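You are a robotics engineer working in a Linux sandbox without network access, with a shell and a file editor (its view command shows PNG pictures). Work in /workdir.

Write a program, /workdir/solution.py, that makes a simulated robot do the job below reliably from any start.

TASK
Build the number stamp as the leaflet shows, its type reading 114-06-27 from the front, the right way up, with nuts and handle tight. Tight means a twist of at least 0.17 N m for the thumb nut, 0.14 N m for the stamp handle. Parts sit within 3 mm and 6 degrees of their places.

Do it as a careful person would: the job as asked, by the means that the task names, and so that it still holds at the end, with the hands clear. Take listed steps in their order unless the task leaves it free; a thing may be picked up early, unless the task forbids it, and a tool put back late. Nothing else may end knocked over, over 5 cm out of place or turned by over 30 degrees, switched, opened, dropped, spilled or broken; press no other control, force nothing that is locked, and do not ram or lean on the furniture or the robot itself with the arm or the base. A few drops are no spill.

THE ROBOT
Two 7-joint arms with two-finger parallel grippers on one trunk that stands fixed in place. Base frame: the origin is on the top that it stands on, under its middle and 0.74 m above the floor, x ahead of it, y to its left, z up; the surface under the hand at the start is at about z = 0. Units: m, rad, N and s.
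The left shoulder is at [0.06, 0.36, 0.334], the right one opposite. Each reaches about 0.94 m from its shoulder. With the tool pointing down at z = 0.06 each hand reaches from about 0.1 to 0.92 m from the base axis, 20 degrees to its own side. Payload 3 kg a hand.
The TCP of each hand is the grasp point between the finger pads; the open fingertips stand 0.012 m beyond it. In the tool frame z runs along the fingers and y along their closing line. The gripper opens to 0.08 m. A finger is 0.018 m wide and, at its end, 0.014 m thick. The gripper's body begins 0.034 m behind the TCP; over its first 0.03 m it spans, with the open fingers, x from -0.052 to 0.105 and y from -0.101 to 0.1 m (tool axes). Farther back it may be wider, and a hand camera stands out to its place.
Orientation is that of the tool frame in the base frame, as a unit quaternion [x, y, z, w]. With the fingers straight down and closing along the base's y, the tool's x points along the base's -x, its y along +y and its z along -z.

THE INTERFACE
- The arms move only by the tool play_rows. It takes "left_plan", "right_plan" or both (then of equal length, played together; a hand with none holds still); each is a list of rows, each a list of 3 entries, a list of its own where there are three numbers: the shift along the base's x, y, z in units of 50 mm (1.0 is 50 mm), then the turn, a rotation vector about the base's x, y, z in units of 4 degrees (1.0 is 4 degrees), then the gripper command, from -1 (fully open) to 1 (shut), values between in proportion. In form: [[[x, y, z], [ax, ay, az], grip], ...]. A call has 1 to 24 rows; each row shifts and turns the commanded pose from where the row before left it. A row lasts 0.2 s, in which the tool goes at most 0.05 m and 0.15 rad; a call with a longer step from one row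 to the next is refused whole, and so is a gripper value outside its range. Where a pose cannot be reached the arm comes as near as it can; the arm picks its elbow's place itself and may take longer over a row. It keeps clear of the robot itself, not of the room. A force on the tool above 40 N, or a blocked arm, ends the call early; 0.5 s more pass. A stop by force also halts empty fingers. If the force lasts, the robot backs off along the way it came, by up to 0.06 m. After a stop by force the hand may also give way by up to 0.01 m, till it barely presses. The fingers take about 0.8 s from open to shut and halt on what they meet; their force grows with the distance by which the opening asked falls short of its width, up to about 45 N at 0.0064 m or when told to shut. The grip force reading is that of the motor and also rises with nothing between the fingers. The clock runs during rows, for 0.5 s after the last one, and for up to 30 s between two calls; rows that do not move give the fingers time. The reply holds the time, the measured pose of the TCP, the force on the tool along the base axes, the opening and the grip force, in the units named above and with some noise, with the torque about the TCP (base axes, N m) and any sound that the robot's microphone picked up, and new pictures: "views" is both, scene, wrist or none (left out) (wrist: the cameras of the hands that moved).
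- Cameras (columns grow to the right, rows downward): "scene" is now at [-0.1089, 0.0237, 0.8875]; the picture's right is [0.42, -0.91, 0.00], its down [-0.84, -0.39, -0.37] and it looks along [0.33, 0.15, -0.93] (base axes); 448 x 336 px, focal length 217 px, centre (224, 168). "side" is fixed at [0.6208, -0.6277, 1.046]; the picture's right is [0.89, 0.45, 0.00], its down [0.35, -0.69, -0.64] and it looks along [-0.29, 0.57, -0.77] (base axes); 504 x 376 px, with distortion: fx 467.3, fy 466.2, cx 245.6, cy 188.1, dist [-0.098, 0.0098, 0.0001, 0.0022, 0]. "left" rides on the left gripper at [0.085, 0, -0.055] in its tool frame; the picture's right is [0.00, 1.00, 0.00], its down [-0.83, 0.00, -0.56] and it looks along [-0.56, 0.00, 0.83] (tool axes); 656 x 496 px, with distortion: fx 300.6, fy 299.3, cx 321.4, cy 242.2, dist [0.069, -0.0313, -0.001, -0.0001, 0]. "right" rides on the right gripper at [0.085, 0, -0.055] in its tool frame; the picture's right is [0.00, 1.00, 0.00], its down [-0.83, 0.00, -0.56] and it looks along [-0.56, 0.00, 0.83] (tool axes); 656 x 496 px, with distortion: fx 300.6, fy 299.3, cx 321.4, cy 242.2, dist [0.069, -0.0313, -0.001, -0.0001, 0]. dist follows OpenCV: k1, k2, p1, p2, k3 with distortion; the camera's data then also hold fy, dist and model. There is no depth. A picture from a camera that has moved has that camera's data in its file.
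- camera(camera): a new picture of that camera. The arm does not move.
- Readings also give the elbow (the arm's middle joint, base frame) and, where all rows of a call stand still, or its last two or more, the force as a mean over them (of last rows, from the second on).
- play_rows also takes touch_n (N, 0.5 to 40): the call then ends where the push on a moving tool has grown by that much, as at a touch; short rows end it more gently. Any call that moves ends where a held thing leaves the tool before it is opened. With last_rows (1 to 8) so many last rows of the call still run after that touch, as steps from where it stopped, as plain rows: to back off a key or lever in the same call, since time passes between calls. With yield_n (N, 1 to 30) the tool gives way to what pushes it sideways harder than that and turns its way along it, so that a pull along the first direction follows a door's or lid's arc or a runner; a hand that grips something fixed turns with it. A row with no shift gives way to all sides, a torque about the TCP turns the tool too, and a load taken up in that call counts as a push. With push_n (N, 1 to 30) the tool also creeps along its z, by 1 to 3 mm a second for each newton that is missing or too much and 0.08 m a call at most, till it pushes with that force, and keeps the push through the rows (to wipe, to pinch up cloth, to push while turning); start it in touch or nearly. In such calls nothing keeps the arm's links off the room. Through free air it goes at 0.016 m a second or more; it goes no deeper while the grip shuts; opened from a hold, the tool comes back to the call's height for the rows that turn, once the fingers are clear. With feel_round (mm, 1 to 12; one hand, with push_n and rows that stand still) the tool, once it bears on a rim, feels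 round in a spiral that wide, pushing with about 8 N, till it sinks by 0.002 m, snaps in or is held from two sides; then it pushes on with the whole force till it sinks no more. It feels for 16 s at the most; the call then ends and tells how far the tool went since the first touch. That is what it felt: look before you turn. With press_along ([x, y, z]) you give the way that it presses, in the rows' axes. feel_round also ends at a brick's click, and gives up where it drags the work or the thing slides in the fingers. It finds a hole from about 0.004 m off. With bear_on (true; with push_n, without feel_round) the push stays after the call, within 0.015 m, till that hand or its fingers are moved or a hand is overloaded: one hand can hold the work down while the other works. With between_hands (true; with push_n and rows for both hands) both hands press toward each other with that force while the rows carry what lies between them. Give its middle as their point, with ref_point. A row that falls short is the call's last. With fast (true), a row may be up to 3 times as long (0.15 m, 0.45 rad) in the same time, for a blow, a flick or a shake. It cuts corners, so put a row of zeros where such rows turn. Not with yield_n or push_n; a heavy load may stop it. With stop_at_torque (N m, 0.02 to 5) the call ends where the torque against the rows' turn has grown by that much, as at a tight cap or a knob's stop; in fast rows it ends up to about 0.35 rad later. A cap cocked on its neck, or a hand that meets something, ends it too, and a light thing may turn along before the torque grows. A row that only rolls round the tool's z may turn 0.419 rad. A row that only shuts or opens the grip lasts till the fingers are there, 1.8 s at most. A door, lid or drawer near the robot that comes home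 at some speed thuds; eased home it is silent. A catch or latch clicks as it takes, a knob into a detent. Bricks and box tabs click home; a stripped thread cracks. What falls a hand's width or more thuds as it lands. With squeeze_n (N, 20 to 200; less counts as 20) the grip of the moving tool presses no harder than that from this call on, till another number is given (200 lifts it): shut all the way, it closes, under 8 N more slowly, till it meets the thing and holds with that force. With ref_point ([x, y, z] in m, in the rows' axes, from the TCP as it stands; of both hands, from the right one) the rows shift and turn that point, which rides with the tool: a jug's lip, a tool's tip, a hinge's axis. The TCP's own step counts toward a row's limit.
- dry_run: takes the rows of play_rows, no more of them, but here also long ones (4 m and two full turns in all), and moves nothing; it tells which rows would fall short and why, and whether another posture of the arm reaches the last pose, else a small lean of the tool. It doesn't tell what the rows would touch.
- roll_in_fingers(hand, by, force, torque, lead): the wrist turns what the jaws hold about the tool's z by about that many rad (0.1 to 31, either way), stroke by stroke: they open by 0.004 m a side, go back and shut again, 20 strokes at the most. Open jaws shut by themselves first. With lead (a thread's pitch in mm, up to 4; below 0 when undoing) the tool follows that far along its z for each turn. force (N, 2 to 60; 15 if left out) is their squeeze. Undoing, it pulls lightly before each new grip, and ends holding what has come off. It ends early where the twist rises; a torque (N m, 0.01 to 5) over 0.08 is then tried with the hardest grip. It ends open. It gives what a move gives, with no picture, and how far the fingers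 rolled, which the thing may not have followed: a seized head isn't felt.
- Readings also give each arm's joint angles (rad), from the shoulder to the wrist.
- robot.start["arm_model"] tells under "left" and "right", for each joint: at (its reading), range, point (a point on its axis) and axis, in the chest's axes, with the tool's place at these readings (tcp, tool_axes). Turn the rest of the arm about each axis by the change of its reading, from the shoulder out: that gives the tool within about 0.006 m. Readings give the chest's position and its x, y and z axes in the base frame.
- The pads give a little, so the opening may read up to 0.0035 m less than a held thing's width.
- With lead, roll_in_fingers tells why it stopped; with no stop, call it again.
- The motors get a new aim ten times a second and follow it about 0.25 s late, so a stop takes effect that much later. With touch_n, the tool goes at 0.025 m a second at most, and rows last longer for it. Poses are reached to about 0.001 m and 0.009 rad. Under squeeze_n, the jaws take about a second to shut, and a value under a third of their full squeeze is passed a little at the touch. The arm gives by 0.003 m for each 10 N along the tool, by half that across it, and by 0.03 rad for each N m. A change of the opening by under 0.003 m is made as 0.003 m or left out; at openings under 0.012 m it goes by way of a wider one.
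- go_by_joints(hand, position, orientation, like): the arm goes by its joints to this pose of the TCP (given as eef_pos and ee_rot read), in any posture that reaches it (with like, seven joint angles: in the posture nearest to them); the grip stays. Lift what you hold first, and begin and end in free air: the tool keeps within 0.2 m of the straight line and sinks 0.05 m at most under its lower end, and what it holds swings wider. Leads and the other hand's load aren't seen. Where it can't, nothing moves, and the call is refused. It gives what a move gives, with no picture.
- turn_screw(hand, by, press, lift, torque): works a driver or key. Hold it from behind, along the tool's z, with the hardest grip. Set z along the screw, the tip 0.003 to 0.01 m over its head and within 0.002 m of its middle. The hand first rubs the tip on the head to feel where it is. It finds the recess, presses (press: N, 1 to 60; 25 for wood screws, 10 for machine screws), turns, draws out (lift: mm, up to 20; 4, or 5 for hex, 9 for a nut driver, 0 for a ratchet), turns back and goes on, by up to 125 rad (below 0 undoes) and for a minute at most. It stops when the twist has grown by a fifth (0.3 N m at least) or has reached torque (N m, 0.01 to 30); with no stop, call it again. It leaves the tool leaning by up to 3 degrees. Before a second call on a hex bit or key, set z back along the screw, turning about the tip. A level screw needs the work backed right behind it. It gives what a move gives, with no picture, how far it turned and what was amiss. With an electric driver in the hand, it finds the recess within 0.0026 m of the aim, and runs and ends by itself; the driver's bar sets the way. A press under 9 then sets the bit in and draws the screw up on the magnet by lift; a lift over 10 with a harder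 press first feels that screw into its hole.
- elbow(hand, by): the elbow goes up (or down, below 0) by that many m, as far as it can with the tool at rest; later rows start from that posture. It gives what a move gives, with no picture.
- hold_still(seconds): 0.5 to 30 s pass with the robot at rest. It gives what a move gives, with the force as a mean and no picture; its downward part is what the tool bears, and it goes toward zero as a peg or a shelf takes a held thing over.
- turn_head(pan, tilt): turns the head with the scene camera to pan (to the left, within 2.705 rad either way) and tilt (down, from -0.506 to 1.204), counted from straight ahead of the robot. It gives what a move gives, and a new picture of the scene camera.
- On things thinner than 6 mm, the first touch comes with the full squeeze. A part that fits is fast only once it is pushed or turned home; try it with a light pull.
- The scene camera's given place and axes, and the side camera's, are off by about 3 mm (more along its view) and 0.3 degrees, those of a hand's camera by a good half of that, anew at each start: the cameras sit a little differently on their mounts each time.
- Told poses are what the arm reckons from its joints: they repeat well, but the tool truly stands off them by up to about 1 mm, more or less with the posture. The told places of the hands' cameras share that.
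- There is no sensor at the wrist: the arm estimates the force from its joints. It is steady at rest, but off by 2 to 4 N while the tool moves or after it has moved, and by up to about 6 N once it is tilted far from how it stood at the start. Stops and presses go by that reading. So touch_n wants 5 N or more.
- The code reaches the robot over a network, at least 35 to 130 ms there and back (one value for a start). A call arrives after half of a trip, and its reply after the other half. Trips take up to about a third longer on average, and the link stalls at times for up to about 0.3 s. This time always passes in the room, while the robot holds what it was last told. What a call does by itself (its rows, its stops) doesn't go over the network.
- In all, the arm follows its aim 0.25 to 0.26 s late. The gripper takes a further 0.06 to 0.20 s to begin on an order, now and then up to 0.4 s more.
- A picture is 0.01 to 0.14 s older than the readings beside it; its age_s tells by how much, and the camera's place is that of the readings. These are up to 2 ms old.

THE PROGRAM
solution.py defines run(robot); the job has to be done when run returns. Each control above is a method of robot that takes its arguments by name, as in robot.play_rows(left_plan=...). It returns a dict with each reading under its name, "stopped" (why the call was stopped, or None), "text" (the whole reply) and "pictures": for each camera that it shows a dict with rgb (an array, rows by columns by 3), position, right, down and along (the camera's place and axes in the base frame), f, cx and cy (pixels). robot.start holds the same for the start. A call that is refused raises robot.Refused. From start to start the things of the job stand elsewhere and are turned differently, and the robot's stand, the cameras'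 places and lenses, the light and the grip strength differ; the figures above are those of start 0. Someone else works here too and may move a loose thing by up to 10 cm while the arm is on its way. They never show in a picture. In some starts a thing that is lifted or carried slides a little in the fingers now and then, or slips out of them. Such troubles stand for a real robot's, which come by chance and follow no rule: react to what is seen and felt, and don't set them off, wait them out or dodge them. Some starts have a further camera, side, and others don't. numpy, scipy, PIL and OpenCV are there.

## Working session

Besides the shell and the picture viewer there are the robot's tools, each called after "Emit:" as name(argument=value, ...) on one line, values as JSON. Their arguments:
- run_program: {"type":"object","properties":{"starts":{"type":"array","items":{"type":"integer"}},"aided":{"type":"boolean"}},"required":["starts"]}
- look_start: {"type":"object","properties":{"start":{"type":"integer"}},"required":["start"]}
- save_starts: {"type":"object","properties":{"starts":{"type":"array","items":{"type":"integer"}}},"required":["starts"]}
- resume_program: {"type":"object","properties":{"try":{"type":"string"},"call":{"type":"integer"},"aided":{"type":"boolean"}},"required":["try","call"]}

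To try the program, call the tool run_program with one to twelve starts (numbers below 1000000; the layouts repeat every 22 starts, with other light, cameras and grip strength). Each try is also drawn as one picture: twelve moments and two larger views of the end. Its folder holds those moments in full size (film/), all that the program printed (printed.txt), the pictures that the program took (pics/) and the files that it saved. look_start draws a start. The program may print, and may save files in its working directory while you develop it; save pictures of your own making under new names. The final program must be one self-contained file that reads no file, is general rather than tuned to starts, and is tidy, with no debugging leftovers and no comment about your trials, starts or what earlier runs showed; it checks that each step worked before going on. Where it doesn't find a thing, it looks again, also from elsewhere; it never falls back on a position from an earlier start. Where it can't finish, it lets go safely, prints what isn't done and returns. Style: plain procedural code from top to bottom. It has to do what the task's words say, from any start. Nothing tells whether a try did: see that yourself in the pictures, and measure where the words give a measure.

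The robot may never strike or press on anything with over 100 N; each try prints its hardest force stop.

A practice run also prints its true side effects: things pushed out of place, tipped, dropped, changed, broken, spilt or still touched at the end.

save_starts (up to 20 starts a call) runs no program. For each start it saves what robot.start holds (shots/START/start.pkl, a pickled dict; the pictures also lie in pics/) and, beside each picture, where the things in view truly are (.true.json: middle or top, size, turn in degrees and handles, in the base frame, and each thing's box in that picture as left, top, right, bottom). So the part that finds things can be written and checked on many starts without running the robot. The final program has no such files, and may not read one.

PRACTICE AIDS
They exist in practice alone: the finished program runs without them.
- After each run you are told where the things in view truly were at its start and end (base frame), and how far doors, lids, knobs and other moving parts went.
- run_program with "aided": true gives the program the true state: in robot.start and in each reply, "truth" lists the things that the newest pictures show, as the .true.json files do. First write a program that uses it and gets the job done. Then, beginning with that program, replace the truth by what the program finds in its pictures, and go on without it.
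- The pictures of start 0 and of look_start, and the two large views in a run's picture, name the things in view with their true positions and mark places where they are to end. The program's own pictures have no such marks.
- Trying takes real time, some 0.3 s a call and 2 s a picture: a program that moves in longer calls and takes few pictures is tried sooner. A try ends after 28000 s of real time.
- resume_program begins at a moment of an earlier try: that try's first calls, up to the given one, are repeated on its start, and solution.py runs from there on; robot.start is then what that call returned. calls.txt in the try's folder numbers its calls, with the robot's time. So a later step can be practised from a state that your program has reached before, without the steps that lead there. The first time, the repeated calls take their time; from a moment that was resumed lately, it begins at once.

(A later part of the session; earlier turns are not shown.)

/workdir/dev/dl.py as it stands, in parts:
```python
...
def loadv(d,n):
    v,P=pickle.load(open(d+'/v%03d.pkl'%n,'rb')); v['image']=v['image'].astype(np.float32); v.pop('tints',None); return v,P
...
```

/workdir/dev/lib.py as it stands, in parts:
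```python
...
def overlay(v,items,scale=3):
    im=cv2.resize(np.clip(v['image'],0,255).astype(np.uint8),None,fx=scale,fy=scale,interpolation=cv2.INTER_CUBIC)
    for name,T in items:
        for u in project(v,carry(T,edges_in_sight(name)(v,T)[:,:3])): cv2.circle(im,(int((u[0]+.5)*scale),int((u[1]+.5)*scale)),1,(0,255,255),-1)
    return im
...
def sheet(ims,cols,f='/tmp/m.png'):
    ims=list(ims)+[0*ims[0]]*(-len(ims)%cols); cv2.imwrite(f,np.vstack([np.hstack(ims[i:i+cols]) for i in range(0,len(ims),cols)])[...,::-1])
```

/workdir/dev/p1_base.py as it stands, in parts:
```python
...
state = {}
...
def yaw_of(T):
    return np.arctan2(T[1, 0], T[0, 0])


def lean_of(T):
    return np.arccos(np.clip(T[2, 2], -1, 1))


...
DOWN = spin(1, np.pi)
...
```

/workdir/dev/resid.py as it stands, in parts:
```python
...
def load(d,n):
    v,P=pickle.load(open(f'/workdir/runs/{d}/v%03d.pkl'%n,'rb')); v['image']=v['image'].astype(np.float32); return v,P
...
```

```bash
cd /workdir/dev; cat p4_parts.py; cat dl.py; cat t56.py; ls ../runs | tail -30
```

```text
# ---------------------------------------------------------------- the parts

STUD, PITCH = 100.0, 18.0
LONG, SCREWED = ("frame", "cover"), ("nut", "handle")
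OVERTURNED = place(z=6) @ spin(0, np.pi)  # the cover's plate in the same place, with its stud on the other side
FINGER_EDGES = [((9.1, 1.5, 8.75), (9.3, 8.0, 8.7)), ((8.66, 9.35, 7.0), (8.72, 9.33, -7.5)),
                ((-7.45, 1.5, -6.45), (-7.68, 7.0, -6.48)), ((7.86, 7.94, -6.22), (-6.14, 7.92, -6.23)),
                ((8.61, 14.38, 6.5), (8.68, 14.42, -5.5)), ((-9.4, 9.87, -9.6), (-10.11, 15.45, -19.28)),
                ((8.98, 17.26, -8.75), (9.73, 21.93, -16.93))]
BULB = [(8.6, 16), (11.9, 20), (14.3, 24.5), (14.75, 29), (14.4, 33), (12.5, 35.5), (10.6, 36)]


def turned(x, profile, count):
    """Rings (x, radius, z, normal) of the round surface that a smooth profile of (radius, z) sweeps."""
    curve = CubicSpline(np.arange(len(profile)), profile)
    along = np.linspace(0, len(profile) - 1, count)
    return np.c_[np.full(count, x), curve(along), curve(along, 1)[:, ::-1] * [1, -1]]


def silhouette(rings, eye):
    """The points, with directions, where the sight from an eye grazes a round surface."""
    x, radius, z, outward, upward = rings.T
    bearing, far = np.arctan2(eye[1], eye[0] - x), np.hypot(eye[1], eye[0] - x)
    cosine = (radius - upward * (eye[2] - z) / np.maximum(outward, 1e-6)) / np.maximum(far, 1e-6)
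    found = []
    for s in (1, -1):
        a = bearing + s * np.arccos(np.clip(cosine, -1, 1))
        points = np.c_[x + radius * np.cos(a), radius * np.sin(a), z]
        ways = np.cross(eye - points, np.c_[outward * np.cos(a), outward * np.sin(a), upward])
        found.append(np.c_[points, ways / norm(ways, axis=1, keepdims=True)][np.abs(cosine) < 1])
    return np.vstack(found)


def drums(*steps):
    """Boxes that together fill round bodies, each given as x, radius, z0, z1."""
    return np.concatenate([place(x) @ spin(2, np.arange(6) * np.pi / 6) @ boxes((-0.966 * r, 0.966 * r, -0.26 * r, 0.26 * r, z0, z1))
                           for x, r, z0, z1 in steps])


def outline(spans, edges, skin=(), **paint):
    """A part's boxes, its sharp edges, its round surfaces, and the boxes that show, by colour and all together."""
    paint = {colour: boxes(*spans) if solids is None else solids for colour, solids in paint.items()}
    return {"solids": boxes(*spans), "edges": np.vstack(edges), "skin": np.vstack([np.zeros((0, 5)), *skin]), "paint": paint,
            "screens": np.concatenate(list(paint.values()))}


def jig_shape():
    spans = [(-129.5, 129.5, -34, 34, 0, 13.8), (-118.5, 118.5, 16.9, 20.2, 0, 23.7), (-152, 152, -11.5, 11.5, 0, 4)]
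    edges = [rectangle(-129.3, 129.3, -33.9, 33.9, 13.8, 4), rectangle(-129.5, 129.5, -34, 34, 0, 6)]
    for s in (1, -1):
        spans += [(s * 10.6, s * 118.5, -20.2, -16.9, 0, 23.7), (s * 115, s * 118.5, -20.2, 20.2, 0, 23.7),
                  (s * 88, s * 115, -16.9, 16.9, 0, 16.8), (s * 137, s * 147, -5, 5, 0, 7)]
        edges += [line((s * 88.1, -16.9, 16.8), (s * 88.1, 16.9, 16.8)), line((s * 152, -11.5, 3), (s * 152, 11.5, 3))]
        edges += [line((s * 130, y, 3), (s * 152, y, 3)) for y in (-11.5, 11.5)]
        for x, y in ((118.5, 20.2), (115, 16.9)):
            edges += [line((0, y, 23.6), (s * x, y, 23.6), 4), line((s * 10.6, -y, 23.6), (s * x, -y, 23.6), 4),
                      line((s * x, -y, 23.6), (s * x, y, 23.6), 2)]
    return outline(spans, edges, slate=None)


def frame_shape():
    spans = [(-114, 114, -16, 16, 0, 14.8), (-9, 9, -30, -16, 0, 6)]
    edges = [rectangle(-114, 114, -16, 16, 14.7), rectangle(-114, 114, -16, 16, 0, 5), rectangle(-9, 9, -30, -15, 5.8, 2),
             rectangle(-9, 9, -30, -16, 0, 2)]
    edges += [rectangle(k * PITCH - x, k * PITCH + x, -y, y, z) for k in range(-4, 5) for x, y, z in ((7.5, 10.5, 14.7), (7.4, 7.2, 0))]
    skin, yellow, grey = [], spans[:1], []
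    for x in (-STUD, STUD):
        spans += [(x - 7.3, x + 7.3, -7.3, 7.3, 0, 33.2), (x - 3, x + 3, -3, 3, 0, 46)]
        yellow.append((x - 5.3, x + 5.3, -5.3, 5.3, 1, 33.2))
        grey.append((x - 2.2, x + 2.2, -2.2, 2.2, 1, 45))
        edges += [ring(x, 33.2, 7.2, 16), ring(x, 46, 2.1, 8)]
        skin += [turned(x, [(7.3, 17), (7.3, 32)], 7), turned(x, [(3, 35), (3, 44)], 6)]
    return outline(spans, edges, skin, yellow=boxes(*yellow), red=boxes(spans[1]), grey=boxes(*grey))


def type_shape():
    edges = [rectangle(-6.1, 6.1, -8.75, 8.75, 36, 1.2), rectangle(-7, 7, -10, 10, 4.9, 1.5), rectangle(-5, 5, -6, 6, 0, 2)]
    edges += [line((x, y, 5), (x, y, 35), 2.5) for x in (-6.9, 6.9) for y in (-9.9, 9.9)]
    return outline([(-7, 7, -10, 10, 0, 36)], edges, beech=boxes((-7, 7, -10, 10, 4.9, 36)), red=boxes((-5, 5, -6, 6, 0, 5)),
                   grey=boxes((-6, 6, -8.7, 8.7, 35, 36.1), (-6, 6, -10.1, -9, 19, 35)))


def cover_shape():
    edges = [rectangle(-114, 114, -15, 15, 5.5), rectangle(-114, 114, -15, 15, 0.5, 6), ring(0, 8.4, 6.4, 32),
             ring(-STUD, 5.5, 3.5, 16), ring(STUD, 5.5, 3.5, 16)]
    return outline([(-114, 114, -15, 15, 0, 5.5), (-6.5, 6.5, -6.5, 6.5, 0, 8.4), (-3, 3, -3, 3, 0, 15)], edges,
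                   clear=boxes((-114, 114, -15, 15, 0.5, 5.5)))


def nut_shape():
    edges = [ring(0, 15, 10.6, 48), ring(0, 15, 3, 24), ring(0, 4.3, 11, 32), ring(0, 0, 8, 32), ring(0, 0, 3, 24)]
    return outline([(-11.5, 11.5, -11.5, 11.5, 4, 15), (-8, 8, -8, 8, 0, 4)], edges,
                   [turned(0, [(11.4, 5), (11.4, 14)], 6), turned(0, [(8, 1), (8, 3)], 2)], grey=drums((0, 10.8, 4.3, 15), (0, 8, 0, 4.3)))


def handle_shape():
    return outline([(-9, 9, -9, 9, 0, 18), (-15, 15, -15, 15, 18, 36)], [ring(0, 0, 9, 32)],
                   [turned(0, BULB, 60), turned(0, [(9, 1), (9, 9)], 6)],
                   red=drums((0, 8.5, 0, 20), (0, 11.5, 20, 35), (0, 14, 24.5, 33)))


def leaflet_shape():
    board = place(y=-96.5) @ spin(0, -0.47) @ boxes((-210, 210, 0, 5, 0, 297))
    part = outline([(-210, 210, -96, 97, 0, 3), (-210, 210, -20, 97, 0, 150)], [line((-210, -96.5, 2), (210, -96.5, 2), 6)]
                   + [line((x, -96.5, 2), (x, 38, 265), 6) for x in (-210, 210)], grey=board)
    return {**part, "solids": np.concatenate([part["solids"], board])}


SHAPES = {
    "jig": jig_shape(), "frame": frame_shape(), "type": type_shape(), "cover": cover_shape(), "nut": nut_shape(),
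    "handle": handle_shape(), "leaflet": leaflet_shape(),
    "rack": outline([(-90, 90, -80, 80, 0, 16)], [rectangle(-90, 90, -80, 80, 16, 5), rectangle(-90, 90, -80, 80, 0, 8)], oak=None),
    "rest": outline([(-66, -54, -23, 23, 0, 12), (54, 66, -23, 23, 0, 12), (-54, 54, -5, 5, 0, 4)],
                    [rectangle(-66, -54, -23, 23, 12), rectangle(54, 66, -23, 23, 12), rectangle(-54, 54, -5, 5, 4)], oak=None),
}


def kind(name):
    return name.split()[0]


def shape(name):
    return SHAPES[kind(name)]


def edges_facing(name, eye):
    """The edges that a part shows to an eye, which is given in the part's axes."""
    edges = np.vstack([shape(name)["edges"], silhouette(shape(name)["skin"], eye)])
    if name == "handle" and norm(eye[:2]) < 0.3 * abs(eye[2] - 29):
        edges = np.vstack([edges, ring(0, 29, 14.75, 48)])
    edges = edges[~covered(edges[:, :3], eye, shape(name)["screens"])]
    if name == "cover" and eye[2] < 0:
        edges = np.vstack([edges, ring(0, 5.5, 6.4, 32), ring(-STUD, 0.5, 3.5, 16), ring(STUD, 0.5, 3.5, 16)])
    return edges


def edges_in_sight(name):
    """Gives the function that lists which of a part's edges a view shows when the part has a pose."""
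    def edges_of(view, T):
        edges = edges_facing(name, carry(inv(T), view["eye"][:3, 3]))
        edges = edges[is_free(view, project(view, carry(T, edges[:, :3])))]
        others = [P @ shape(other)["screens"] for other, P in {**state["places"], **view["held"]}.items()
                  if other != name and other != "cover" and norm(P[:3, 3] - T[:3, 3]) < 330]
        return edges[~covered(carry(T, edges[:, :3]), view["eye"][:3, 3], np.concatenate([boxes()] + others))]
    return edges_of


def play_about(T, pivot, sizes):
    """Steps of these sizes along and about a pivot pose's axes, written in the axes of the part at T."""
    local = inv(T) @ pivot
    shifts = np.c_[local[:3, :3].T, np.zeros((3, 3))]
    turns = np.c_[np.cross(local[:3, 3], local[:3, :3].T), local[:3, :3].T]
    return (np.vstack([shifts, turns]) * np.array(sizes)[:, None])[np.nonzero(sizes)]


def fit(name, views, T, wide, fine, pivot=None):
    """Fits a part to views: a search over the wide play, then a refinement within the fine one."""
    edges_of = edges_in_sight(name)
    if pivot is None:
        pivot = place(*T[:3, 3], yaw_of(T))
    if any(wide):
        T = search(views, T, edges_of, play_about(T, pivot, wide))
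    return refine(views, T, edges_of, play_about(T, pivot, fine))


def finger_edges(view, _):
    half = [0, view["gap"] / 2, 0]
    return np.vstack([line(np.add(a, half) * [1, s, 1], np.add(b, half) * [1, s, 1], 1.2)
                      for s in (1, -1) for a, b in FINGER_EDGES])


def camera_mount(views):
    """How the camera sits on its mount, found from where its own fingers show, and how well they fit."""
    bare = [{**view, "eye": CAMERA, "free": np.ones_like(view["free"])} for view in views]
    T = search(bare, np.eye(4), finger_edges, np.diag([4.5, 4.5, 5.5, 0, 0, 0])[:3])
    T, met = refine(bare, T, finger_edges, np.diag([2, 2, 2, 0.003, 0.003, 0.003]))
    return inv(T), met
from lib import *
def loadv(d,n):
    v,P=pickle.load(open(d+'/v%03d.pkl'%n,'rb')); v['image']=v['image'].astype(np.float32); v.pop('tints',None); return v,P
def drops(runs=('030_start2','030_start13','030_start19')):
    out=[]
    for r in runs:
        d='/workdir/runs/'+r; f=open(d+'/drops.pkl','rb'); L=[]
        while True:
            try: L.append(pickle.load(f))
            except EOFError: break
        wide=L[-1][3]; taken=[]
        allt=[t for n in wide for t in loadv(d,n)[0]['truth']]
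        for name,where,before,ns,bench in L[:-1]:
            ns=ns or wide; P=loadv(d,ns[0])[1]
            cand=[t for n in ns for t in loadv(d,n)[0]['truth'] if kind(name) in t['name'] and 'rack' not in t['name']]+[t for t in allt if kind(name) in t['name'] and 'rack' not in t['name']]
            known=[carry(T,[0,0,18 if kind(k)=='type' else 7.5]) for k,T in P.items() if kind(k)==kind(name)]+taken
            cand=[t for t in cand if all(norm(np.array(t['centre'])*1000-c)>6 for c in known)]
            t=min(cand,key=lambda t:norm(np.array(t['centre'])[:2]*1000-before[:2,3])); c=np.array(t['centre'])*1000; taken.append(c)
            out.append(dict(d=d,name=name,where=where,before=before,ns=ns,bench=bench,t=t,c=c,wide=wide))
    return out
if __name__=='__main__':
    D=drops(); pickle.dump(D,open('/tmp/drops.pkl','wb')); ims=[]
    for i,e in enumerate(D):
        print(i,e['name'],e['where'],'moved %.0f'%norm(e['c'][:2]-e['before'][:2,3]),e['c'],e['t']['tilt'],len(e['ns']))
        vs=[loadv(e['d'],n)[0] for n in e['ns']]; v=max(vs,key=lambda v:is_free(v,project(v,e['c'][None]))[0]*1000-norm(v['eye'][:3,3]-e['c']))
        im=crop(v,[],45,2,at=e['c']).copy(); cv2.putText(im,str(i),(3,16),0,.55,(255,255,0),2); ims.append(im)
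    sheet(ims,7)
from lib import *
from dl import loadv
d='/workdir/runs/'+sys.argv[1]; name=sys.argv[2]; ims=[]
for n in map(int,sys.argv[3:]):
    v,P=loadv(d,n); state['places']=P
    items=[(k,T) for k,T in {**P,**v['held']}.items() if k==name]
    im=overlay(v,items,1)[::-1,::-1].copy(); cv2.putText(im,str(n),(5,20),0,.7,(255,255,0),2); ims.append(im[:400])
sheet(ims,2)
045_start124
045_start125
045_start126
046_start126
047_start127
047_start130
048_start128
048_start129
048_start131
048_start132
048_start133
048_start134
048_start135
048_start136
048_start137
048_start138
048_start139
048_start140
049_start141
049_start142
049_start143
049_start144
049_start145
049_start146
049_start147
049_start148
049_start149
049_start150
049_start151
049_start152
```

```bash
cd /workdir/runs; grep -n "cover" 049_start151/trace.txt | cut -c1-260 | head -60; grep -n -A40 "===== handle" 049_start147/trace.txt | cut -c1-260 | head -70
```

```text
10:[35 41] find cover [(array([ 231., -280.,   12.]), np.float32(0.61), 0.38), (array([ 228., -306.,   12.]), np.float32(0.51), 0.31), (array([ 235., -246.,   12.]), np.float32(0.58), 0.3)]
116:[417 552] ===== cover None direct left 1.61 [ -1.   0.   0. -25.   0.   1.   0.   0.  -0.   0.  -1.   7.] 46 46 [ 231.32 -280.2    12.  ]
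338:[627 805] ===== cover None direct left 0.52 [-1.   0.   0.   0.   0.   1.   0.   0.  -0.   0.  -1.  12.5] 46 46 [400.64  40.42   0.  ]
555:[843 1064] ===== cover None direct right 0.57 [ 1.  -0.  -0.   0.  -0.  -1.   0.   0.  -0.   0.  -1.  12.5] 46 46 [400.05  40.33   0.  ]
772:[1054 1294] ===== cover None direct left 0.97 [-1.   0.   0.   0.   0.   1.   0.   0.  -0.   0.  -1.  12.5] 46 46 [399.91  40.49   0.  ]
988:[1265 1497] ===== cover None direct right 0.73 [-1.   0.   0.  25.   0.   1.   0.   0.  -0.   0.  -1.  12.5] 46 46 [398.95  40.49   0.  ]
1205:[1476 1695] ===== cover None direct right 0.84 [ -1.    0.    0.  -25.    0.    1.    0.    0.   -0.    0.   -1.   12.5] 46 46 [399.87  40.45   0.  ]
1362:[1642 1870] seated cover False [ 1.13 -4.83  1.17] [ 0.51 -0.37  0.14] 0.69
1363:[1649 1881] hunt cover 0 [180, 181, 182] [(0.87, array([246.,  -2.,  56.])), (0.68, array([273.,  10.,  37.])), (0.58, array([254.,  10.,  80.]))]
1364:[1657 1902] inspect cover [183, 184, 185, 186] 0.93 0.73 [245.36  -1.56  59.05] 0.0 0 TRUE None
1365:[1665 1927] inspect cover [187, 188, 189, 190] 1.08 0.84 [245.47  -1.51  59.11] 0.0 0 TRUE None
1366:[1665 1927] ===== cover None direct right 0.87 [ 1. -0. -0.  0. -0. -1.  0.  0. -0.  0. -1.  7.] 46 46 [245.47  -1.51  51.61]
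1583:[1872 2132] ===== cover None direct right 1.07 [ -1.    0.    0.  -25.    0.    1.    0.    0.   -0.    0.   -1.   12.5] 46 46 [399.74  40.48   0.  ]
1586:[1886 2147] LOST cover 0.0 [395.9  15.   62.8]
1587:[1894 2159] hunt cover 0 [208, 209, 210] [(1.27, array([399.,  38.,   8.]))]
1588:[1902 2180] inspect cover [211, 212, 213, 214] 1.31 0.74 [398.44  37.27   7.  ] 0.0 0 TRUE None
1589:[1902 2180] ===== cover None direct right 1.08 [ 1.  -0.  -0.  25.  -0.  -1.   0.   0.  -0.   0.  -1.  12.5] 46 46 [398.44  37.27  -0.5 ]
1807:[2110 2412] ===== cover None direct left 1.53 [  1.   -0.   -0.  -25.   -0.   -1.    0.    0.   -0.    0.   -1.   12.5] 46 46 [400.35  40.47   0.  ]
2029:[2321 2645] ===== cover None direct left 1.32 [-1.   0.   0.  50.   0.   1.   0.   0.  -0.   0.  -1.  12.5] 46 46 [400.44  40.78   0.  ]
2249:[2538 2891] ===== cover None direct right 1.33 [  1.   -0.   -0.  -25.   -0.   -1.    0.    0.   -0.    0.   -1.   12.5] 46 46 [400.03  39.54   0.  ]
2465:[2748 3095] ===== cover None direct right 1.39 [-1.   0.   0.  50.   0.   1.   0.   0.  -0.   0.  -1.  12.5] 46 46 [400.48  39.64   0.  ]
2682:[2956 3296] ===== cover None direct right 1.5 [ -1.    0.    0.  -50.    0.    1.    0.    0.   -0.    0.   -1.   12.5] 46 46 [399.88  40.64   0.  ]
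2901:[3173 3562] ===== cover None direct left 0.95 [ 1.  -0.  -0.  25.  -0.  -1.   0.   0.  -0.   0.  -1.  12.5] 46 46 [399.57  39.69   0.  ]
3120:[3383 3784] ===== cover None direct right 1.64 [ -1.    0.    0.  -50.    0.    1.    0.    0.   -0.    0.   -1.   12.5] 46 46 [400.21  39.94   0.  ]
3339:[3594 4006] ===== cover None direct left 1.64 [ -1.    0.    0.  -50.    0.    1.    0.    0.   -0.    0.   -1.   12.5] 46 46 [400.22  39.59   0.  ]
3560:[3819 4297] ===== cover None direct left 1.88 [ 0.98 -0.    0.17 50.   -0.   -1.   -0.    0.    0.17  0.   -0.98 13.88] 46 46 [400.21  39.41   0.  ]
3779:[4027 4501] ===== cover None direct right 2.25 [-0.87  0.   -0.5   0.    0.    1.    0.    0.    0.5   0.   -0.87 15.39] 46 46 [400.67  40.25   0.  ]
3999:[4238 4738] ===== cover None direct left 2.16 [ 0.87 -0.    0.5   0.   -0.   -1.   -0.    0.    0.5   0.   -0.87 15.39] 46 46 [399.93  39.88   0.  ]
4002:[4256 4761] LOST cover 0.0 [274.7  23.4  92.3]
4003:[4263 4775] hunt cover 0 [362, 363, 364] [(1.46, array([298.,  20.,   9.]))]
4004:[4271 4795] inspect cover [365, 366, 367, 368] 1.43 0.49 [298.17  20.46   7.  ] 0.0 0 TRUE None
4005:[4271 4795] ===== cover None relay 0->0 left 5.37 [-0.  -1.   0.   0.  -1.   0.   0.   0.  -0.   0.  -1.  20.8] 22 22 [298.17  20.46  -0.5 ]
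4008:[4290 4830] ===== cover None direct left 2.17 [-0.87  0.   -0.5   0.    0.    1.    0.    0.    0.5   0.   -0.87 15.39] 46 46 [400.03  39.42   0.  ]
4226:[4497 5062] ===== cover None direct left 2.51 [-1.   0.   0.  50.   0.   1.   0.   0.  -0.   0.  -1.  12.5] 46 46 [399.86  39.47   0.  ]
4446:[4706 5273] ===== cover None direct right 1.41 [-1.   0.   0.  50.   0.   1.   0.   0.  -0.   0.  -1.  12.5] 46 46 [400.4   40.37   0.  ]
4662:[4918 5480] RESULT the cover, the nuts and the handle are not fitted
140:[674 826] ===== handle None direct right 1.68 [-0.77 -0.64  0.    0.   -0.64  0.77  0.    0.   -0.    0.   -1.   28.  ] 46 46 [ 342.37 -462.45    0.  ]
141-[680 839] colour handle 0.7
142-[685 843] at grasp [ 0.31 -0.18  0.  ] [-0.21 -0.44 -0.01]
143-[697 853] STOP play_rows stopped in row 7 (right hand): the force on the tool changed by as much as was asked; the commanded pose now lies on the row's line, as far along as the tool got
144-[697 855] down [244.7 -50.5  92.6] F [-2.3 -0.7  1. ] M [0.14, -0.21, -0.04] open 28.4 grip 24.1 | right joints allow a turn about the tool's z of: [2.967, -2.793] / stops so far: 1, the hardest at 40 N / stopped in row 7 (right hand): the force on the too
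145-[697 855] err [-0.05 -1.45  0.23] [ 0.38 -0.02 -0.26]
146-[697 855] contact [-0.2 -1.5 34. ] lean 0.8 Fz 1.0 Mz -0.04 op 28.4 g 24.1 |    []
147-[784 970] STOP roll_in_fingers the twist at the wrist rose to the torque asked for
148-[784 983] checked the twist at the wrist rose to the torque asked for [ 0.8 -0.5 28.8] lean 0.5 Fz 0.3 Mz 0.13 op 44.4 g 0.1 |    []
149-[787 985] colour handle 0.58
150-[787 985] screwed handle True 2.84 0.66 True
151-[791 989] STOP play_rows stopped in row 6 (right hand): the force on the tool passed its limit at 60 N (the readings are from after the stop); the commanded pose is now the measured one
152-[796 995] STOP play_rows stopped in row 1 (right hand): the force on the tool passed its limit at 52 N (the readings are from after the stop); the commanded pose is now the measured one
153-[799 998] colour handle 0.54
154-[799 998] screwed handle False 4.68 0.55 True
155-[803 1002] STOP play_rows stopped in row 6 (right hand): the force on the tool passed its limit at 96 N (the readings are from after the stop); the commanded pose is now the measured one
156-[811 1012] colour handle 0.68
157-[811 1012] screwed handle False 4.14 0.18 False
158-[815 1015] STOP play_rows stopped in row 6 (right hand): the held thing left the tool; the commanded pose is now the measured one
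159-[877 1100] STOP roll_in_fingers the twist at the wrist rose to the torque asked for
160-[877 1112] checked the twist at the wrist rose to the torque asked for [-0.1 -0.4 28.7] lean 0.2 Fz 0.1 Mz -0.02 op 44.2 g 0.1 |    []
161-[880 1115] colour handle 0.65
162-[880 1115] screwed handle True 2.07 0.81 True
163-[880 1115] RESULT None
```

```bash
cd /workdir/runs; grep -h "seated cover\|seated frame" 04[0-9]_*/trace.txt 03[5-9]_*/trace.txt | cut -c1-120 | awk '{$1="";$2="";print}' | sort | awk 'NR%1==0' | head -150; grep -n -B12 -A14 "seated cover False" 048_start135/trace.txt | cut -c1-220
```

```text
  seated cover False [ 1.13 -4.83 1.17] [ 0.51 -0.37 0.14] 0.69
  seated cover False [-0.48 2.48 1.02] [ 0.09 -0.3 -0.29] 0.83
  seated cover False [-1.44 -0.56 0.51] [-0.21 -0.29 -0.16] 0.42
  seated cover True [ 0.01 -0.02 0.95] [ 0.17 0.06 -0.08] 0.79
  seated cover True [ 0.01 -0.33 0.55] [ 0.1 -0.56 -0.25] 0.78
  seated cover True [ 0.03 -1.98 1.12] [0.12 0.05 0.08] 0.87
  seated cover True [ 0.11 -0.15 0.51] [ 0.04 -0.33 0.29] 0.84
  seated cover True [ 0.11 -0.98 1.42] [ 0.04 -0.03 0.08] 0.83
  seated cover True [ 0.19 -1.43 0.59] [0.25 0.11 0.42] 0.84
  seated cover True [ 0.2 -1.09 1.01] [ 0.15 -0.05 -0.2 ] 0.86
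  seated cover True [ 0.41 -0.88 0.97] [0.05 0.04 0.07] 0.91
  seated cover True [ 0.42 -0.08 0.16] [-0.19 0.03 0.15] 0.6
  seated cover True [ 0.43 -1. 0.67] [0.21 0.01 0.06] 0.88
  seated cover True [ 0.58 -0.45 0.71] [ 0.04 -0.27 0.08] 0.8
  seated cover True [ 0.59 -0.99 1.24] [ 0.63 -0.08 0.03] 0.86
  seated cover True [ 0.75 -0.28 0.51] [ 0.01 -0.34 -0.08] 0.82
  seated cover True [ 0.82 -0.36 0.78] [-0. -0.28 0.13] 0.74
  seated cover True [-0.02 -0. 0.38] [-0.04 0.19 -0.26] 0.8
  seated cover True [-0.04 -0.31 0.4 ] [ 0.13 -0.65 0.2 ] 0.84
  seated cover True [-0.04 0.49 0.4 ] [ 0.14 -0.74 0.25] 0.85
  seated cover True [-0.06 -0.07 1.73] [ 0.11 -0.19 -0.09] 0.76
  seated cover True [-0.06 -0.77 1.47] [ 0.15 -0.33 0.11] 0.85
  seated cover True [-0.06 0.1 0.83] [-0.13 -0.2 -0.14] 0.84
  seated cover True [-0.06 0.18 0.52] [ 0.05 -0.27 -0.32] 0.74
  seated cover True [-0.06 0.3 0.24] [ 0.32 -0.12 -0.06] 0.84
  seated cover True [-0.06 0.44 0.16] [ 0.09 0.19 -0.17] 0.75
  seated cover True [-0.08 1.19 0.22] [-0.2 -0.13 0.04] 0.82
  seated cover True [-0.11 1.16 0.65] [-0.07 0. 0.04] 0.88
  seated cover True [-0.12 0.65 0.65] [ 0.1 0.52 -0.06] 0.91
  seated cover True [-0.13 -0.24 0.88] [ 0.12 -0.35 -0.18] 0.84
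  seated cover True [-0.15 -1.96 -0.08] [-0.44 -0.07 -0.36] 0.81
  seated cover True [-0.19 -0.82 1.03] [ 0.17 -0.19 -0.07] 0.81
  seated cover True [-0.21 0.63 0.65] [0.06 0.01 0.13] 0.91
  seated cover True [-0.23 -0.41 0.44] [-0.02 -0.51 -0.1 ] 0.73
  seated cover True [-0.27 0.13 0.36] [ 0.06 -0.06 0.1 ] 0.82
  seated cover True [-0.29 -0.7 0.32] [ 0.1 -0.39 0.09] 0.82
  seated cover True [-0.33 -1.23 0.82] [-0.01 -0.12 -0.11] 0.85
  seated cover True [-0.36 -0.28 0.16] [-0.12 0.11 0.03] 0.92
  seated cover True [-0.36 1.62 0.43] [ 0.09 0.04 -0.13] 0.84
  seated cover True [-0.42 -0.19 -0.19] [-0.12 -0.13 0.01] 0.73
  seated cover True [-0.43 -0.15 1.28] [ 0.02 -0.19 -0.15] 0.78
  seated cover True [-0.43 -0.54 0.45] [-0.19 -0.75 -0.16] 0.84
  seated cover True [-0.58 -0.76 0.57] [ 0.07 0.02 -0.14] 0.81
  seated cover True [-0.65 0.15 0.67] [ 0.09 -0.4 0.05] 0.81
  seated cover True [-0.68 -0.03 0.55] [-0.09 -0.43 0.27] 0.77
  seated cover True [-0.75 1.08 0.49] [0.19 0. 0.22] 0.85
  seated cover True [0.08 0.52 0.28] [-0.18 -0.4 0.32] 0.81
  seated cover True [0.14 1.56 0.37] [-0.21 0.01 -0.03] 0.69
  seated cover True [0.19 0.43 0.53] [ 0.13 -0.2 0.02] 0.82
  seated cover True [0.19 0.58 0.5 ] [ 0.21 0.19 -0.19] 0.8
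  seated cover True [0.23 0.4 0.85] [ 0.04 -0.2 -0.03] 0.88
  seated cover True [0.23 1.2 0.51] [-0.02 -0.17 -0.38] 0.83
  seated cover True [0.29 0.42 0.78] [ 0.09 -0.15 -0.07] 0.88
  seated cover True [0.3 1.03 0.97] [ 0.05 -0.29 -0.01] 0.85
  seated cover True [0.39 0.52 0.78] [ 0.11 0.05 -0.29] 0.88
  seated cover True [0.43 0.02 1.05] [ 0.04 -0.06 0.11] 0.87
  seated cover True [0.53 0.61 1.01] [ 0.18 -0.08 0.28] 0.83
  seated cover True [0.58 0.42 0.64] [ 0.13 -0.08 0.23] 0.83
  seated cover True [0.6 0.21 0.81] [-0.08 -0.11 0.04] 0.81
  seated frame False [-0.16 0.47 3.28] [ 1.85 -0.16 0.15] 0.92
  seated frame False [-0.19 0.09 3.11] [1.89 0.03 0.28] 0.98
  seated frame False [-0.4 0.28 2.98] [1.78 0.03 0.12] 0.91
  seated frame False [0.08 0.15 3.04] [ 1.85 -0.23 0.22] 0.93
  seated frame True [ 0. -0.01 -0.19] [ 0.26 -0.11 0.2 ] 0.96
  seated frame True [ 0.01 -0.66 0.15] [ 0. -0.23 0.02] 0.95
  seated frame True [ 0.02 -0.15 0.8 ] [ 0.07 -0. 0.06] 0.95
  seated frame True [ 0.06 -0.57 0.31] [-0.25 -0.1 -0.15] 0.85
  seated frame True [ 0.07 -0.17 -0.15] [-0.07 -0.11 -0.36] 0.93
  seated frame True [ 0.14 -0.74 0.23] [-0.09 -0.12 0.33] 0.97
  seated frame True [ 0.15 -0.57 0.6 ] [-0.32 -0.46 0.01] 0.81
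  seated frame True [ 0.16 -0.67 0.36] [-0. -0.26 0.15] 0.97
  seated frame True [ 0.17 0.44 -0.09] [ 0.11 -0.03 0.04] 0.88
  seated frame True [ 0.18 -0.56 0.03] [ 0.12 -0.12 0.07] 0.95
  seated frame True [ 0.21 -0.25 0.37] [0.14 0.16 0.04] 0.73
  seated frame True [ 0.23 0.35 -0.28] [ 0.16 0.18 -0.16] 0.95
  seated frame True [ 0.24 -0.4 0.55] [-0.16 -0.26 0.03] 0.94
  seated frame True [ 0.24 0.65 -0. ] [-0.12 -0.41 0.12] 0.83
  seated frame True [ 0.25 -0.01 0.3 ] [ 0.15 -0.07 0.02] 0.95
  seated frame True [ 0.25 -1.77 -0.54] [0.06 0.04 0.23] 0.96
  seated frame True [ 0.26 -0.67 0.49] [ 0.02 -0.24 -0.01] 0.9
  seated frame True [ 0.31 -0.49 0.17] [ 0.22 -0.13 -0.04] 0.91
  seated frame True [ 0.34 -0.45 0.32] [-0.29 -0.14 0.14] 0.8
  seated frame True [ 0.42 -0.49 0.26] [-0.17 -0.27 -0.07] 0.97
  seated frame True [ 0.47 -1.5 0.63] [ 0.16 -0.16 0.01] 0.85
  seated frame True [ 0.56 -0.23 0.56] [-0.06 -0.23 0.06] 0.95
  seated frame True [ 0.67 -0.16 0.72] [ 0.34 -0.11 -0.3 ] 0.83
  seated frame True [ 0.71 0.72 -0.51] [ 0.39 -0.02 0.03] 0.92
  seated frame True [ 1.03 -0.06 0.44] [-0.08 0.22 -0.43] 0.94
  seated frame True [-0.01 -0.17 0.58] [-0.21 -0.02 0.1 ] 0.79
  seated frame True [-0.01 0. 0.47] [-0.08 -0.1 0.08] 0.91
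  seated frame True [-0.02 0.41 0.18] [ 0.02 -0.03 -0.07] 0.92
  seated frame True [-0.03 -0.19 0.35] [ 0.35 0.21 -0.17] 0.93
  seated frame True [-0.04 -0.18 -0.17] [ 0.25 0.15 -0.73] 0.95
  seated frame True [-0.06 0.24 0.27] [ 0.1 0.02 -0.09] 0.95
  seated frame True [-0.06 0.35 -0.05] [ 0.21 -0.07 -0.18] 0.98
  seated frame True [-0.07 0.59 0.24] [-0.08 0.05 -0.04] 0.94
  seated frame True [-0.07 0.68 0.06] [ 0.09 -0.22 0. ] 0.8
  seated frame True [-0.08 -0.24 0.34] [-0.11 0.06 0.26] 0.89
  seated frame True [-0.09 -0.47 0.42] [-0.16 0.01 -0.03] 0.89
  seated frame True [-0.11 0.64 -0. ] [0.17 0.24 0.04] 0.89
  seated frame True [-0.14 -0.07 -0.23] [ 0.07 0.06 -0.02] 0.96
  seated frame True [-0.14 0.16 -0.17] [-0.02 0.31 0.1 ] 0.97
  seated frame True [-0.2 -0.33 -0.14] [ 0. -0.06 -0.02] 0.84
  seated frame True [-0.22 -0.3 0.24] [ 0.18 0.11 -0.05] 0.97
  seated frame True [-0.22 0.21 0.13] [-0.08 -0.08 0.03] 0.92
  seated frame True [-0.24 -0.5 0.31] [-0.16 0.09 -0.26] 0.98
  seated frame True [-0.26 0.16 0.48] [ 0.33 -0.12 0.09] 0.84
  seated frame True [-0.44 0.44 0.54] [ 0.26 0.1 -0.23] 0.94
  seated frame True [-0.45 -0.72 0.16] [-0.05 -0.11 0.04] 0.91
  seated frame True [-0.46 0.05 0.4 ] [ 0.04 -0.16 0.21] 0.94
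  seated frame True [-0.58 0.07 -0.03] [-0.05 -0.03 0.06] 0.97
  seated frame True [-0.68 -0.14 0.84] [-0.21 0.14 -0.02] 0.92
  seated frame True [-0.7 -0.48 0.06] [-0.11 0.19 0.1 ] 0.94
  seated frame True [-0.71 -0.14 0.22] [0.01 0.12 0.25] 0.97
  seated frame True [-1.77 -0.1 -0.03] [0.16 0.14 0.13] 0.97
  seated frame True [0.01 0.08 0.05] [-0.02 -0.03 -0.03] 0.94
  seated frame True [0.04 0.16 0.32] [-0.11 -0.28 -0.16] 0.82
  seated frame True [0.08 0.24 0.15] [-0.05 -0.08 0.09] 0.96
  seated frame True [0.12 0.07 0.39] [-0.22 -0.14 0.19] 0.93
  seated frame True [0.2 0.48 0.09] [-0.04 -0.06 -0.14] 0.97
  seated frame True [0.32 0.04 0.51] [-0.07 -0.38 -0.03] 0.79
  seated frame True [0.43 0.58 0.51] [ 0.2 -0.15 0.21] 0.84
  seated frame True [0.46 0.23 0.5 ] [ 0.01 -0.09 0.05] 0.96
  seated frame True [0.49 0.34 0.24] [ 0.22 0.02 -0.08] 0.96
  seated frame True [0.62 0.21 0.19] [ 0.2 -0. -0.29] 0.98
129-[444 581] seated type 4 True 7 0.96
130-[444 581] CHECKPOINT type
131-[444 581] ===== cover None relay 25->0 left 5.84 [-1.   0.   0.   0.   0.   1.   0.   0.  -0.   0.  -1.  20.8] 22 22 [ 254.62 -262.18   10.07]
132-[446 585] refused right [ 0.95 -0.1  -0.1   2.8  -0.01  0.46 -0.7 ] [ 0.  -0.9  0.   1.9  0.   1.7 -0.3] [306. -74. 139.] [ 310. -360.  722.]
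133-[456 596] at grasp [-0.02 -0.45 -0.28] [0.25 0.03 0.09]
134-[465 604] STOP play_rows stopped in row 8 (left hand): the force on the tool changed by as much as was asked; the commanded pose now lies on the row's line, as far along as the tool got
135-[467 609] ===== cover None direct left 0.85 [-1.   0.   0.   0.   0.   1.   0.   0.  -0.   0.  -1.  12.5] 46 46 [ 359.75 -259.57    0.  ]
136-[477 619] STOP play_rows stopped in row 2 (left hand): the force on the tool changed by as much as was asked; the commanded pose now lies on the row's line, as far along as the tool got
137-[477 620] at grasp [-0.26 -0.01  0.2 ] [-0.16 -0.    0.07]
138-[490 631] STOP play_rows stopped in row 6 (left hand): the force on the tool changed by as much as was asked; the commanded pose now lies on the row's line, as far along as the tool got
139-[490 633] down [245.1   0.2  63.7] F [ 0.5 -1.7 -0.1] M [0.07, -0.09, -0.16] open 28.9 grip 28.6 | left joints allow a turn about the tool's z of: [4.014, -3.316] / stops so far: 1 / stopped in row 6 (left hand): the
140-[490 633] err [-0.14  0.43  0.63] [ 0.03  0.09 -0.3 ]
141:[493 635] seated cover False [-0.48  2.48  1.02] [ 0.09 -0.3  -0.29] 0.83
142-[500 649] hunt cover 0 [114, 115, 116] [(0.97, array([247.,   0.,  61.])), (0.66, array([277.,  23.,  39.])), (0.57, array([298., -19.,  16.]))]
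143-[508 669] inspect cover [117, 118, 119, 120] 1.07 0.63 [245.07  -0.1   59.15] 0.0 0 TRUE None
144-[508 669] ===== cover None direct left 0.23 [-1.  0.  0.  0.  0.  1.  0.  0. -0.  0. -1.  7.] 46 46 [245.07  -0.1   51.65]
145-[518 690] at grasp [ 0.19 -0.37  0.15] [-0.16  0.   -0.03]
146-[531 698] STOP play_rows stopped in row 6 (left hand): the force on the tool changed by as much as was asked; the commanded pose now lies on the row's line, as far along as the tool got
147-[531 700] down [245.2  -2.3  58.6] F [-1.3 -0.5  2.3] M [-0.17, -0.09, -0.06] open 29.2 grip 28.7 | left joints allow a turn about the tool's z of: [4.014, -3.316] / stops so far: 1 / stopped in row 6 (left hand): th
148-[531 700] err [-0.15 -0.81  0.68] [ 0.05  0.12 -0.09]
149-[534 702] seated cover True [-0.06 -0.07  1.73] [ 0.11 -0.19 -0.09] 0.76
150-[534 702] CHECKPOINT cover
151-[534 702] ===== nut 1 None direct right 0.33 [-1.   0.   0.   0.   0.   1.   0.   0.  -0.   0.  -1.  14.5] 39 39 [378.84 -68.4    0.  ]
152-[536 706] refused left [ 1.1  -0.16 -0.    2.69  0.01  0.61 -0.48] [ 0.  -0.9  0.   1.9  0.   1.7 -0.3] [245.  -3. 184.] [310. 360. 722.]
153-[541 714] colour nut 1 0.45
154-[546 719] at grasp [ 0.38  0.77 -0.3 ] [-0.34 -0.23 -0.  ]
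155-[558 727] STOP play_rows stopped in row 7 (right hand): the force on the tool changed by as much as was asked; the commanded pose now lies on the row's line, as far along as the tool got
```

```bash
cd /workdir/dev; cat lib.py | head -50; cat > t73.py <<'E'
from lib import *
import glob
from dl import loadv
for d in sorted(glob.glob('/workdir/runs/04[89]_*')):
    fs=sorted(glob.glob(d+'/v*.pkl')); D=[]
    for f in fs:
        v,P=pickle.load(open(f,'rb'))
        if 'frame' in P and 'jig' in P and P['frame'][2,3]>10:
            D.append((inv(P['jig'])@P['frame'])[:3,3]-[0,0,17])
    D=np.array(D)
    print(d[-12:],len(D),D.min(0).round(1),D.max(0).round(1),np.median(D,0).round(1))
E
OMP_NUM_THREADS=1 python t73.py
```

```text
import glob, pickle, json, os, time, sys
for _f in ['p1_base','p2_motion','p3_vision','p4_parts','p5_find','p5b_hunt','p6_plan','p7_do','p8_hand']:
    if os.path.exists(f'/workdir/dev/{_f}.py'): exec(compile(open(f'/workdir/dev/{_f}.py').read(), _f, 'exec'))
np.set_printoptions(precision=2,suppress=True,linewidth=200)
def trace(*a): pass
def rundir(n): return sorted(glob.glob(f'/workdir/runs/008_start{n}')+glob.glob(f'/workdir/runs/009_start{n}')+glob.glob(f'/workdir/runs/010_start{n}'))[-1]
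def pics(n,kind=''): return [pickle.load(open(f,'rb')) for f in sorted(glob.glob(rundir(n)+f'/snap_*{kind}*.pkl'))]
def mk(p): return make_view(p['hand'],p,p['tool'],p['opening'],p['q'])
def truth(n):
    out={}
    ts=[t for p in pics(n) for t in p['truth'] or []]
    for f in glob.glob(f'/workdir/shots/{n}/pics/*.true.json'): ts+=json.load(open(f))['things']
    for t in ts:
        c=np.array(t['centre'])*1000
        if not any(norm(c-np.array(u['centre'])*1000)<5 for u in out.get(t['name'],[])): out.setdefault(t['name'],[]).append(t)
    return out
state.update(mount={h:np.eye(4) for h in OTHER},places={},held={},missing={},signs={})
def calib(n):
    f=f'/tmp/mount{n}.pkl'
    if not os.path.exists(f):
        P=pics(n)[:11]; pickle.dump({P[i]['hand']:camera_mount([mk(p) for p in P[i:i+3]])[0] for i in (0,6)},open(f,'wb'))
    state['mount']=pickle.load(open(f,'rb'))
def true_pose(t,kind_):
    c=np.array(t['centre'])*1000; T=place(c[0],c[1],t['foot_top_z'][0]*1000,np.radians(t['yaw']))
    return T@place(y=7) if kind_=='frame' else T
def overlay(v,items,scale=3):
    im=cv2.resize(np.clip(v['image'],0,255).astype(np.uint8),None,fx=scale,fy=scale,interpolation=cv2.INTER_CUBIC)
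    for name,T in items:
        for u in project(v,carry(T,edges_in_sight(name)(v,T)[:,:3])): cv2.circle(im,(int((u[0]+.5)*scale),int((u[1]+.5)*scale)),1,(0,255,255),-1)
    return im
def crop(v,items,half=60,scale=3,at=None):
    im=np.pad(overlay(v,items,scale),((900,900),(900,900),(0,0))); u=(np.clip(project(v,items[0][1][:3,3]+[0,0,12] if at is None else at),0,[655,495])*scale).astype(int)+900; h=int(half*scale)
    return im[u[1]-h:u[1]+h,u[0]-h:u[0]+h][::-1,::-1]
def sheet(ims,cols,f='/tmp/m.png'):
    ims=list(ims)+[0*ims[0]]*(-len(ims)%cols); cv2.imwrite(f,np.vstack([np.hstack(ims[i:i+cols]) for i in range(0,len(ims),cols)])[...,::-1])
048_start128 109 [-1.7 -1.7  0. ] [ 0.4 -0.3  1.5] [-0.4 -0.9  0.5]
048_start129 94 [-0.9 -0.1 -0.2] [0.9 0.9 0.4] [0.3 0.3 0.1]
048_start131 92 [-1.1 -1.5 -0.1] [ 1.5 -0.1  0.6] [ 0.  -0.5  0.1]
048_start132 146 [-0.4 -0.5 -0.2] [1.3 0.6 0.4] [ 0.2 -0.1  0.1]
048_start133 96 [-1.5 -0.7 -0. ] [0.4 0.6 1.1] [-0.7 -0.   0.4]
048_start134 102 [-1.8 -0.3 -0.1] [0.  0.8 0.7] [-0.7  0.4  0.2]
048_start135 110 [-0.7 -0.3  0. ] [1.  1.1 0.8] [0.5 0.6 0.6]
048_start136 86 [-1.  -0.5 -0.2] [1.1 2.  0.6] [0.3 0.3 0.2]
048_start137 111 [-0.9 -1.4 -0.2] [1.  0.5 0.5] [-0.4 -0.1  0.2]
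048_start138 84 [-0.8 -0.8 -0.5] [0.4 0.8 0.6] [-0.2  0.   0. ]
048_start139 98 [-0.2 -0.8  0. ] [2.5 1.7 0.8] [ 1.7 -0.   0.5]
048_start140 84 [-1.2 -0.3  0. ] [0.9 0.8 0.8] [-0.1  0.3  0.5]
049_start141 104 [-1.1 -1.   0. ] [0.4 0.4 1.8] [-0.8 -0.1  0.4]
049_start142 125 [-1.3 -1.2 -0.1] [0.2 0.8 0.2] [-0.6 -0.1  0. ]
049_start143 96 [-0.7 -0.3 -0.5] [1.8 0.4 0.5] [-0.  -0.1 -0.2]
049_start144 87 [-1.2 -0.5 -0.3] [0.5 0.8 0.2] [-0. -0.  0.]
049_start145 86 [-1.  -0.5 -0. ] [0.3 0.7 0.7] [-0.3  0.1  0.3]
049_start146 97 [-0.8 -0.7 -0.1] [0.8 0.5 0.4] [-0.3 -0.1  0.1]
049_start147 93 [-1.  -0.3 -0.4] [0.6 0.8 0.8] [-0.   0.3 -0. ]
049_start148 80 [-0.2 -0.5  0. ] [1.8 0.4 0.5] [ 0.4 -0.2  0.2]
049_start149 101 [-1.3 -0.5 -0.2] [0.2 0.3 0.4] [-0.7 -0.1  0.1]
049_start150 94 [-1.7  0.4  0. ] [0.5 1.8 1.9] [-0.9  1.2  0.3]
049_start151 379 [-35.6  -0.9  -2.1] [1.2 0.1 0.3] [-12.1  -0.5  -0.7]
049_start152 90 [-1.1 -0.8 -0.2] [1.3 0.7 0.5] [0.4 0.3 0.2]
```

```bash
cd /workdir/runs/049_start147; ls | grep -v "^v[0-9]" | head -20; sed -n 775,820p calls.txt | cut -c1-330
```

```text
calls.txt
film
film.png
pics
printed.txt
solution.py
state_cover.pkl
state_frame.pkl
state_nuts.pkl
state_survey.pkl
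state_type.pkl
trace.txt
775 959.8 s play_rows
776 961.0 s play_rows
777 961.0 s dry_run
778 964.0 s play_rows
779 965.6 s play_rows
780 965.6 s dry_run
781 968.6 s play_rows
782 969.3 s play_rows
783 970.5 s play_rows
784 982.9 s roll_in_fingers
785 983.8 s play_rows
786 985.1 s play_rows
787 985.2 s camera
788 987.6 s play_rows
789 989.0 s play_rows
790 989.0 s dry_run
791 990.7 s play_rows
792 992.5 s play_rows
793 992.5 s dry_run
794 994.1 s play_rows
795 994.9 s play_rows
796 995.7 s play_rows
797 996.9 s play_rows
798 997.9 s play_rows
799 997.9 s camera
800 1000.3 s play_rows
801 1001.7 s play_rows
802 1001.7 s dry_run
803 1003.4 s play_rows
804 1004.7 s play_rows
805 1005.0 s dry_run
806 1006.3 s play_rows
807 1007.3 s play_rows
808 1008.8 s play_rows
809 1010.7 s play_rows
810 1011.7 s play_rows
811 1011.7 s camera
812 1013.9 s play_rows
813 1015.1 s play_rows
814 1015.1 s dry_run
815 1017.0 s play_rows
816 1018.3 s play_rows
817 1018.4 s dry_run
818 1019.9 s play_rows
819 1020.7 s play_rows
820 1022.0 s play_rows
```

```bash
cd /workdir/dev; ls ../runs/049_start147/v*.pkl | tail -6; cat > t74.py <<'E'
from lib import *
from dl import loadv
d='/workdir/runs/049_start147'; fs=sorted(glob.glob(d+'/v*.pkl'))[-5:]; ims=[]
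for f in fs:
    n=int(f[-7:-4]); v,P=loadv(d,n); state['places']=P
    print(n,v['tool'][:3,3],np.degrees(yaw_of(v['tool'])),np.degrees(lean_of(v['tool']@DOWN)),v['gap'],P.get('handle',np.eye(4))[:3,3])
    im=overlay(v,[(k,T) for k,T in P.items() if k in('frame','handle')],1)[::-1,::-1].copy(); cv2.putText(im,str(n),(5,20),0,.7,(255,255,0),2); ims.append(im)
sheet(ims[1:],2)
E
OMP_NUM_THREADS=1 python t74.py
```

```text
../runs/049_start147/v111.pkl
../runs/049_start147/v112.pkl
../runs/049_start147/v113.pkl
../runs/049_start147/v114.pkl
../runs/049_start147/v115.pkl
../runs/049_start147/v116.pkl
112 [244.8 -49.7 102.5] -70.36933084759667 0.5300062482705382 28.400000000000002 [0. 0. 0.]
113 [245.4 -50.3 122.9] 65.02565721252921 0.5907147697052187 44.4 [244.86 -48.99  58.58]
114 [244.1 -46.  121.9] 70.34225225818311 0.7334612021880451 46.4 [244.86 -48.99  58.58]
115 [244.  -54.7 118.9] 60.40148373465317 0.5325026297785145 45.8 [244.86 -48.99  58.58]
116 [244.4 -49.7 122.3] 58.012634099147505 0.34015329716064063 44.2 [244.86 -48.99  58.58]
```

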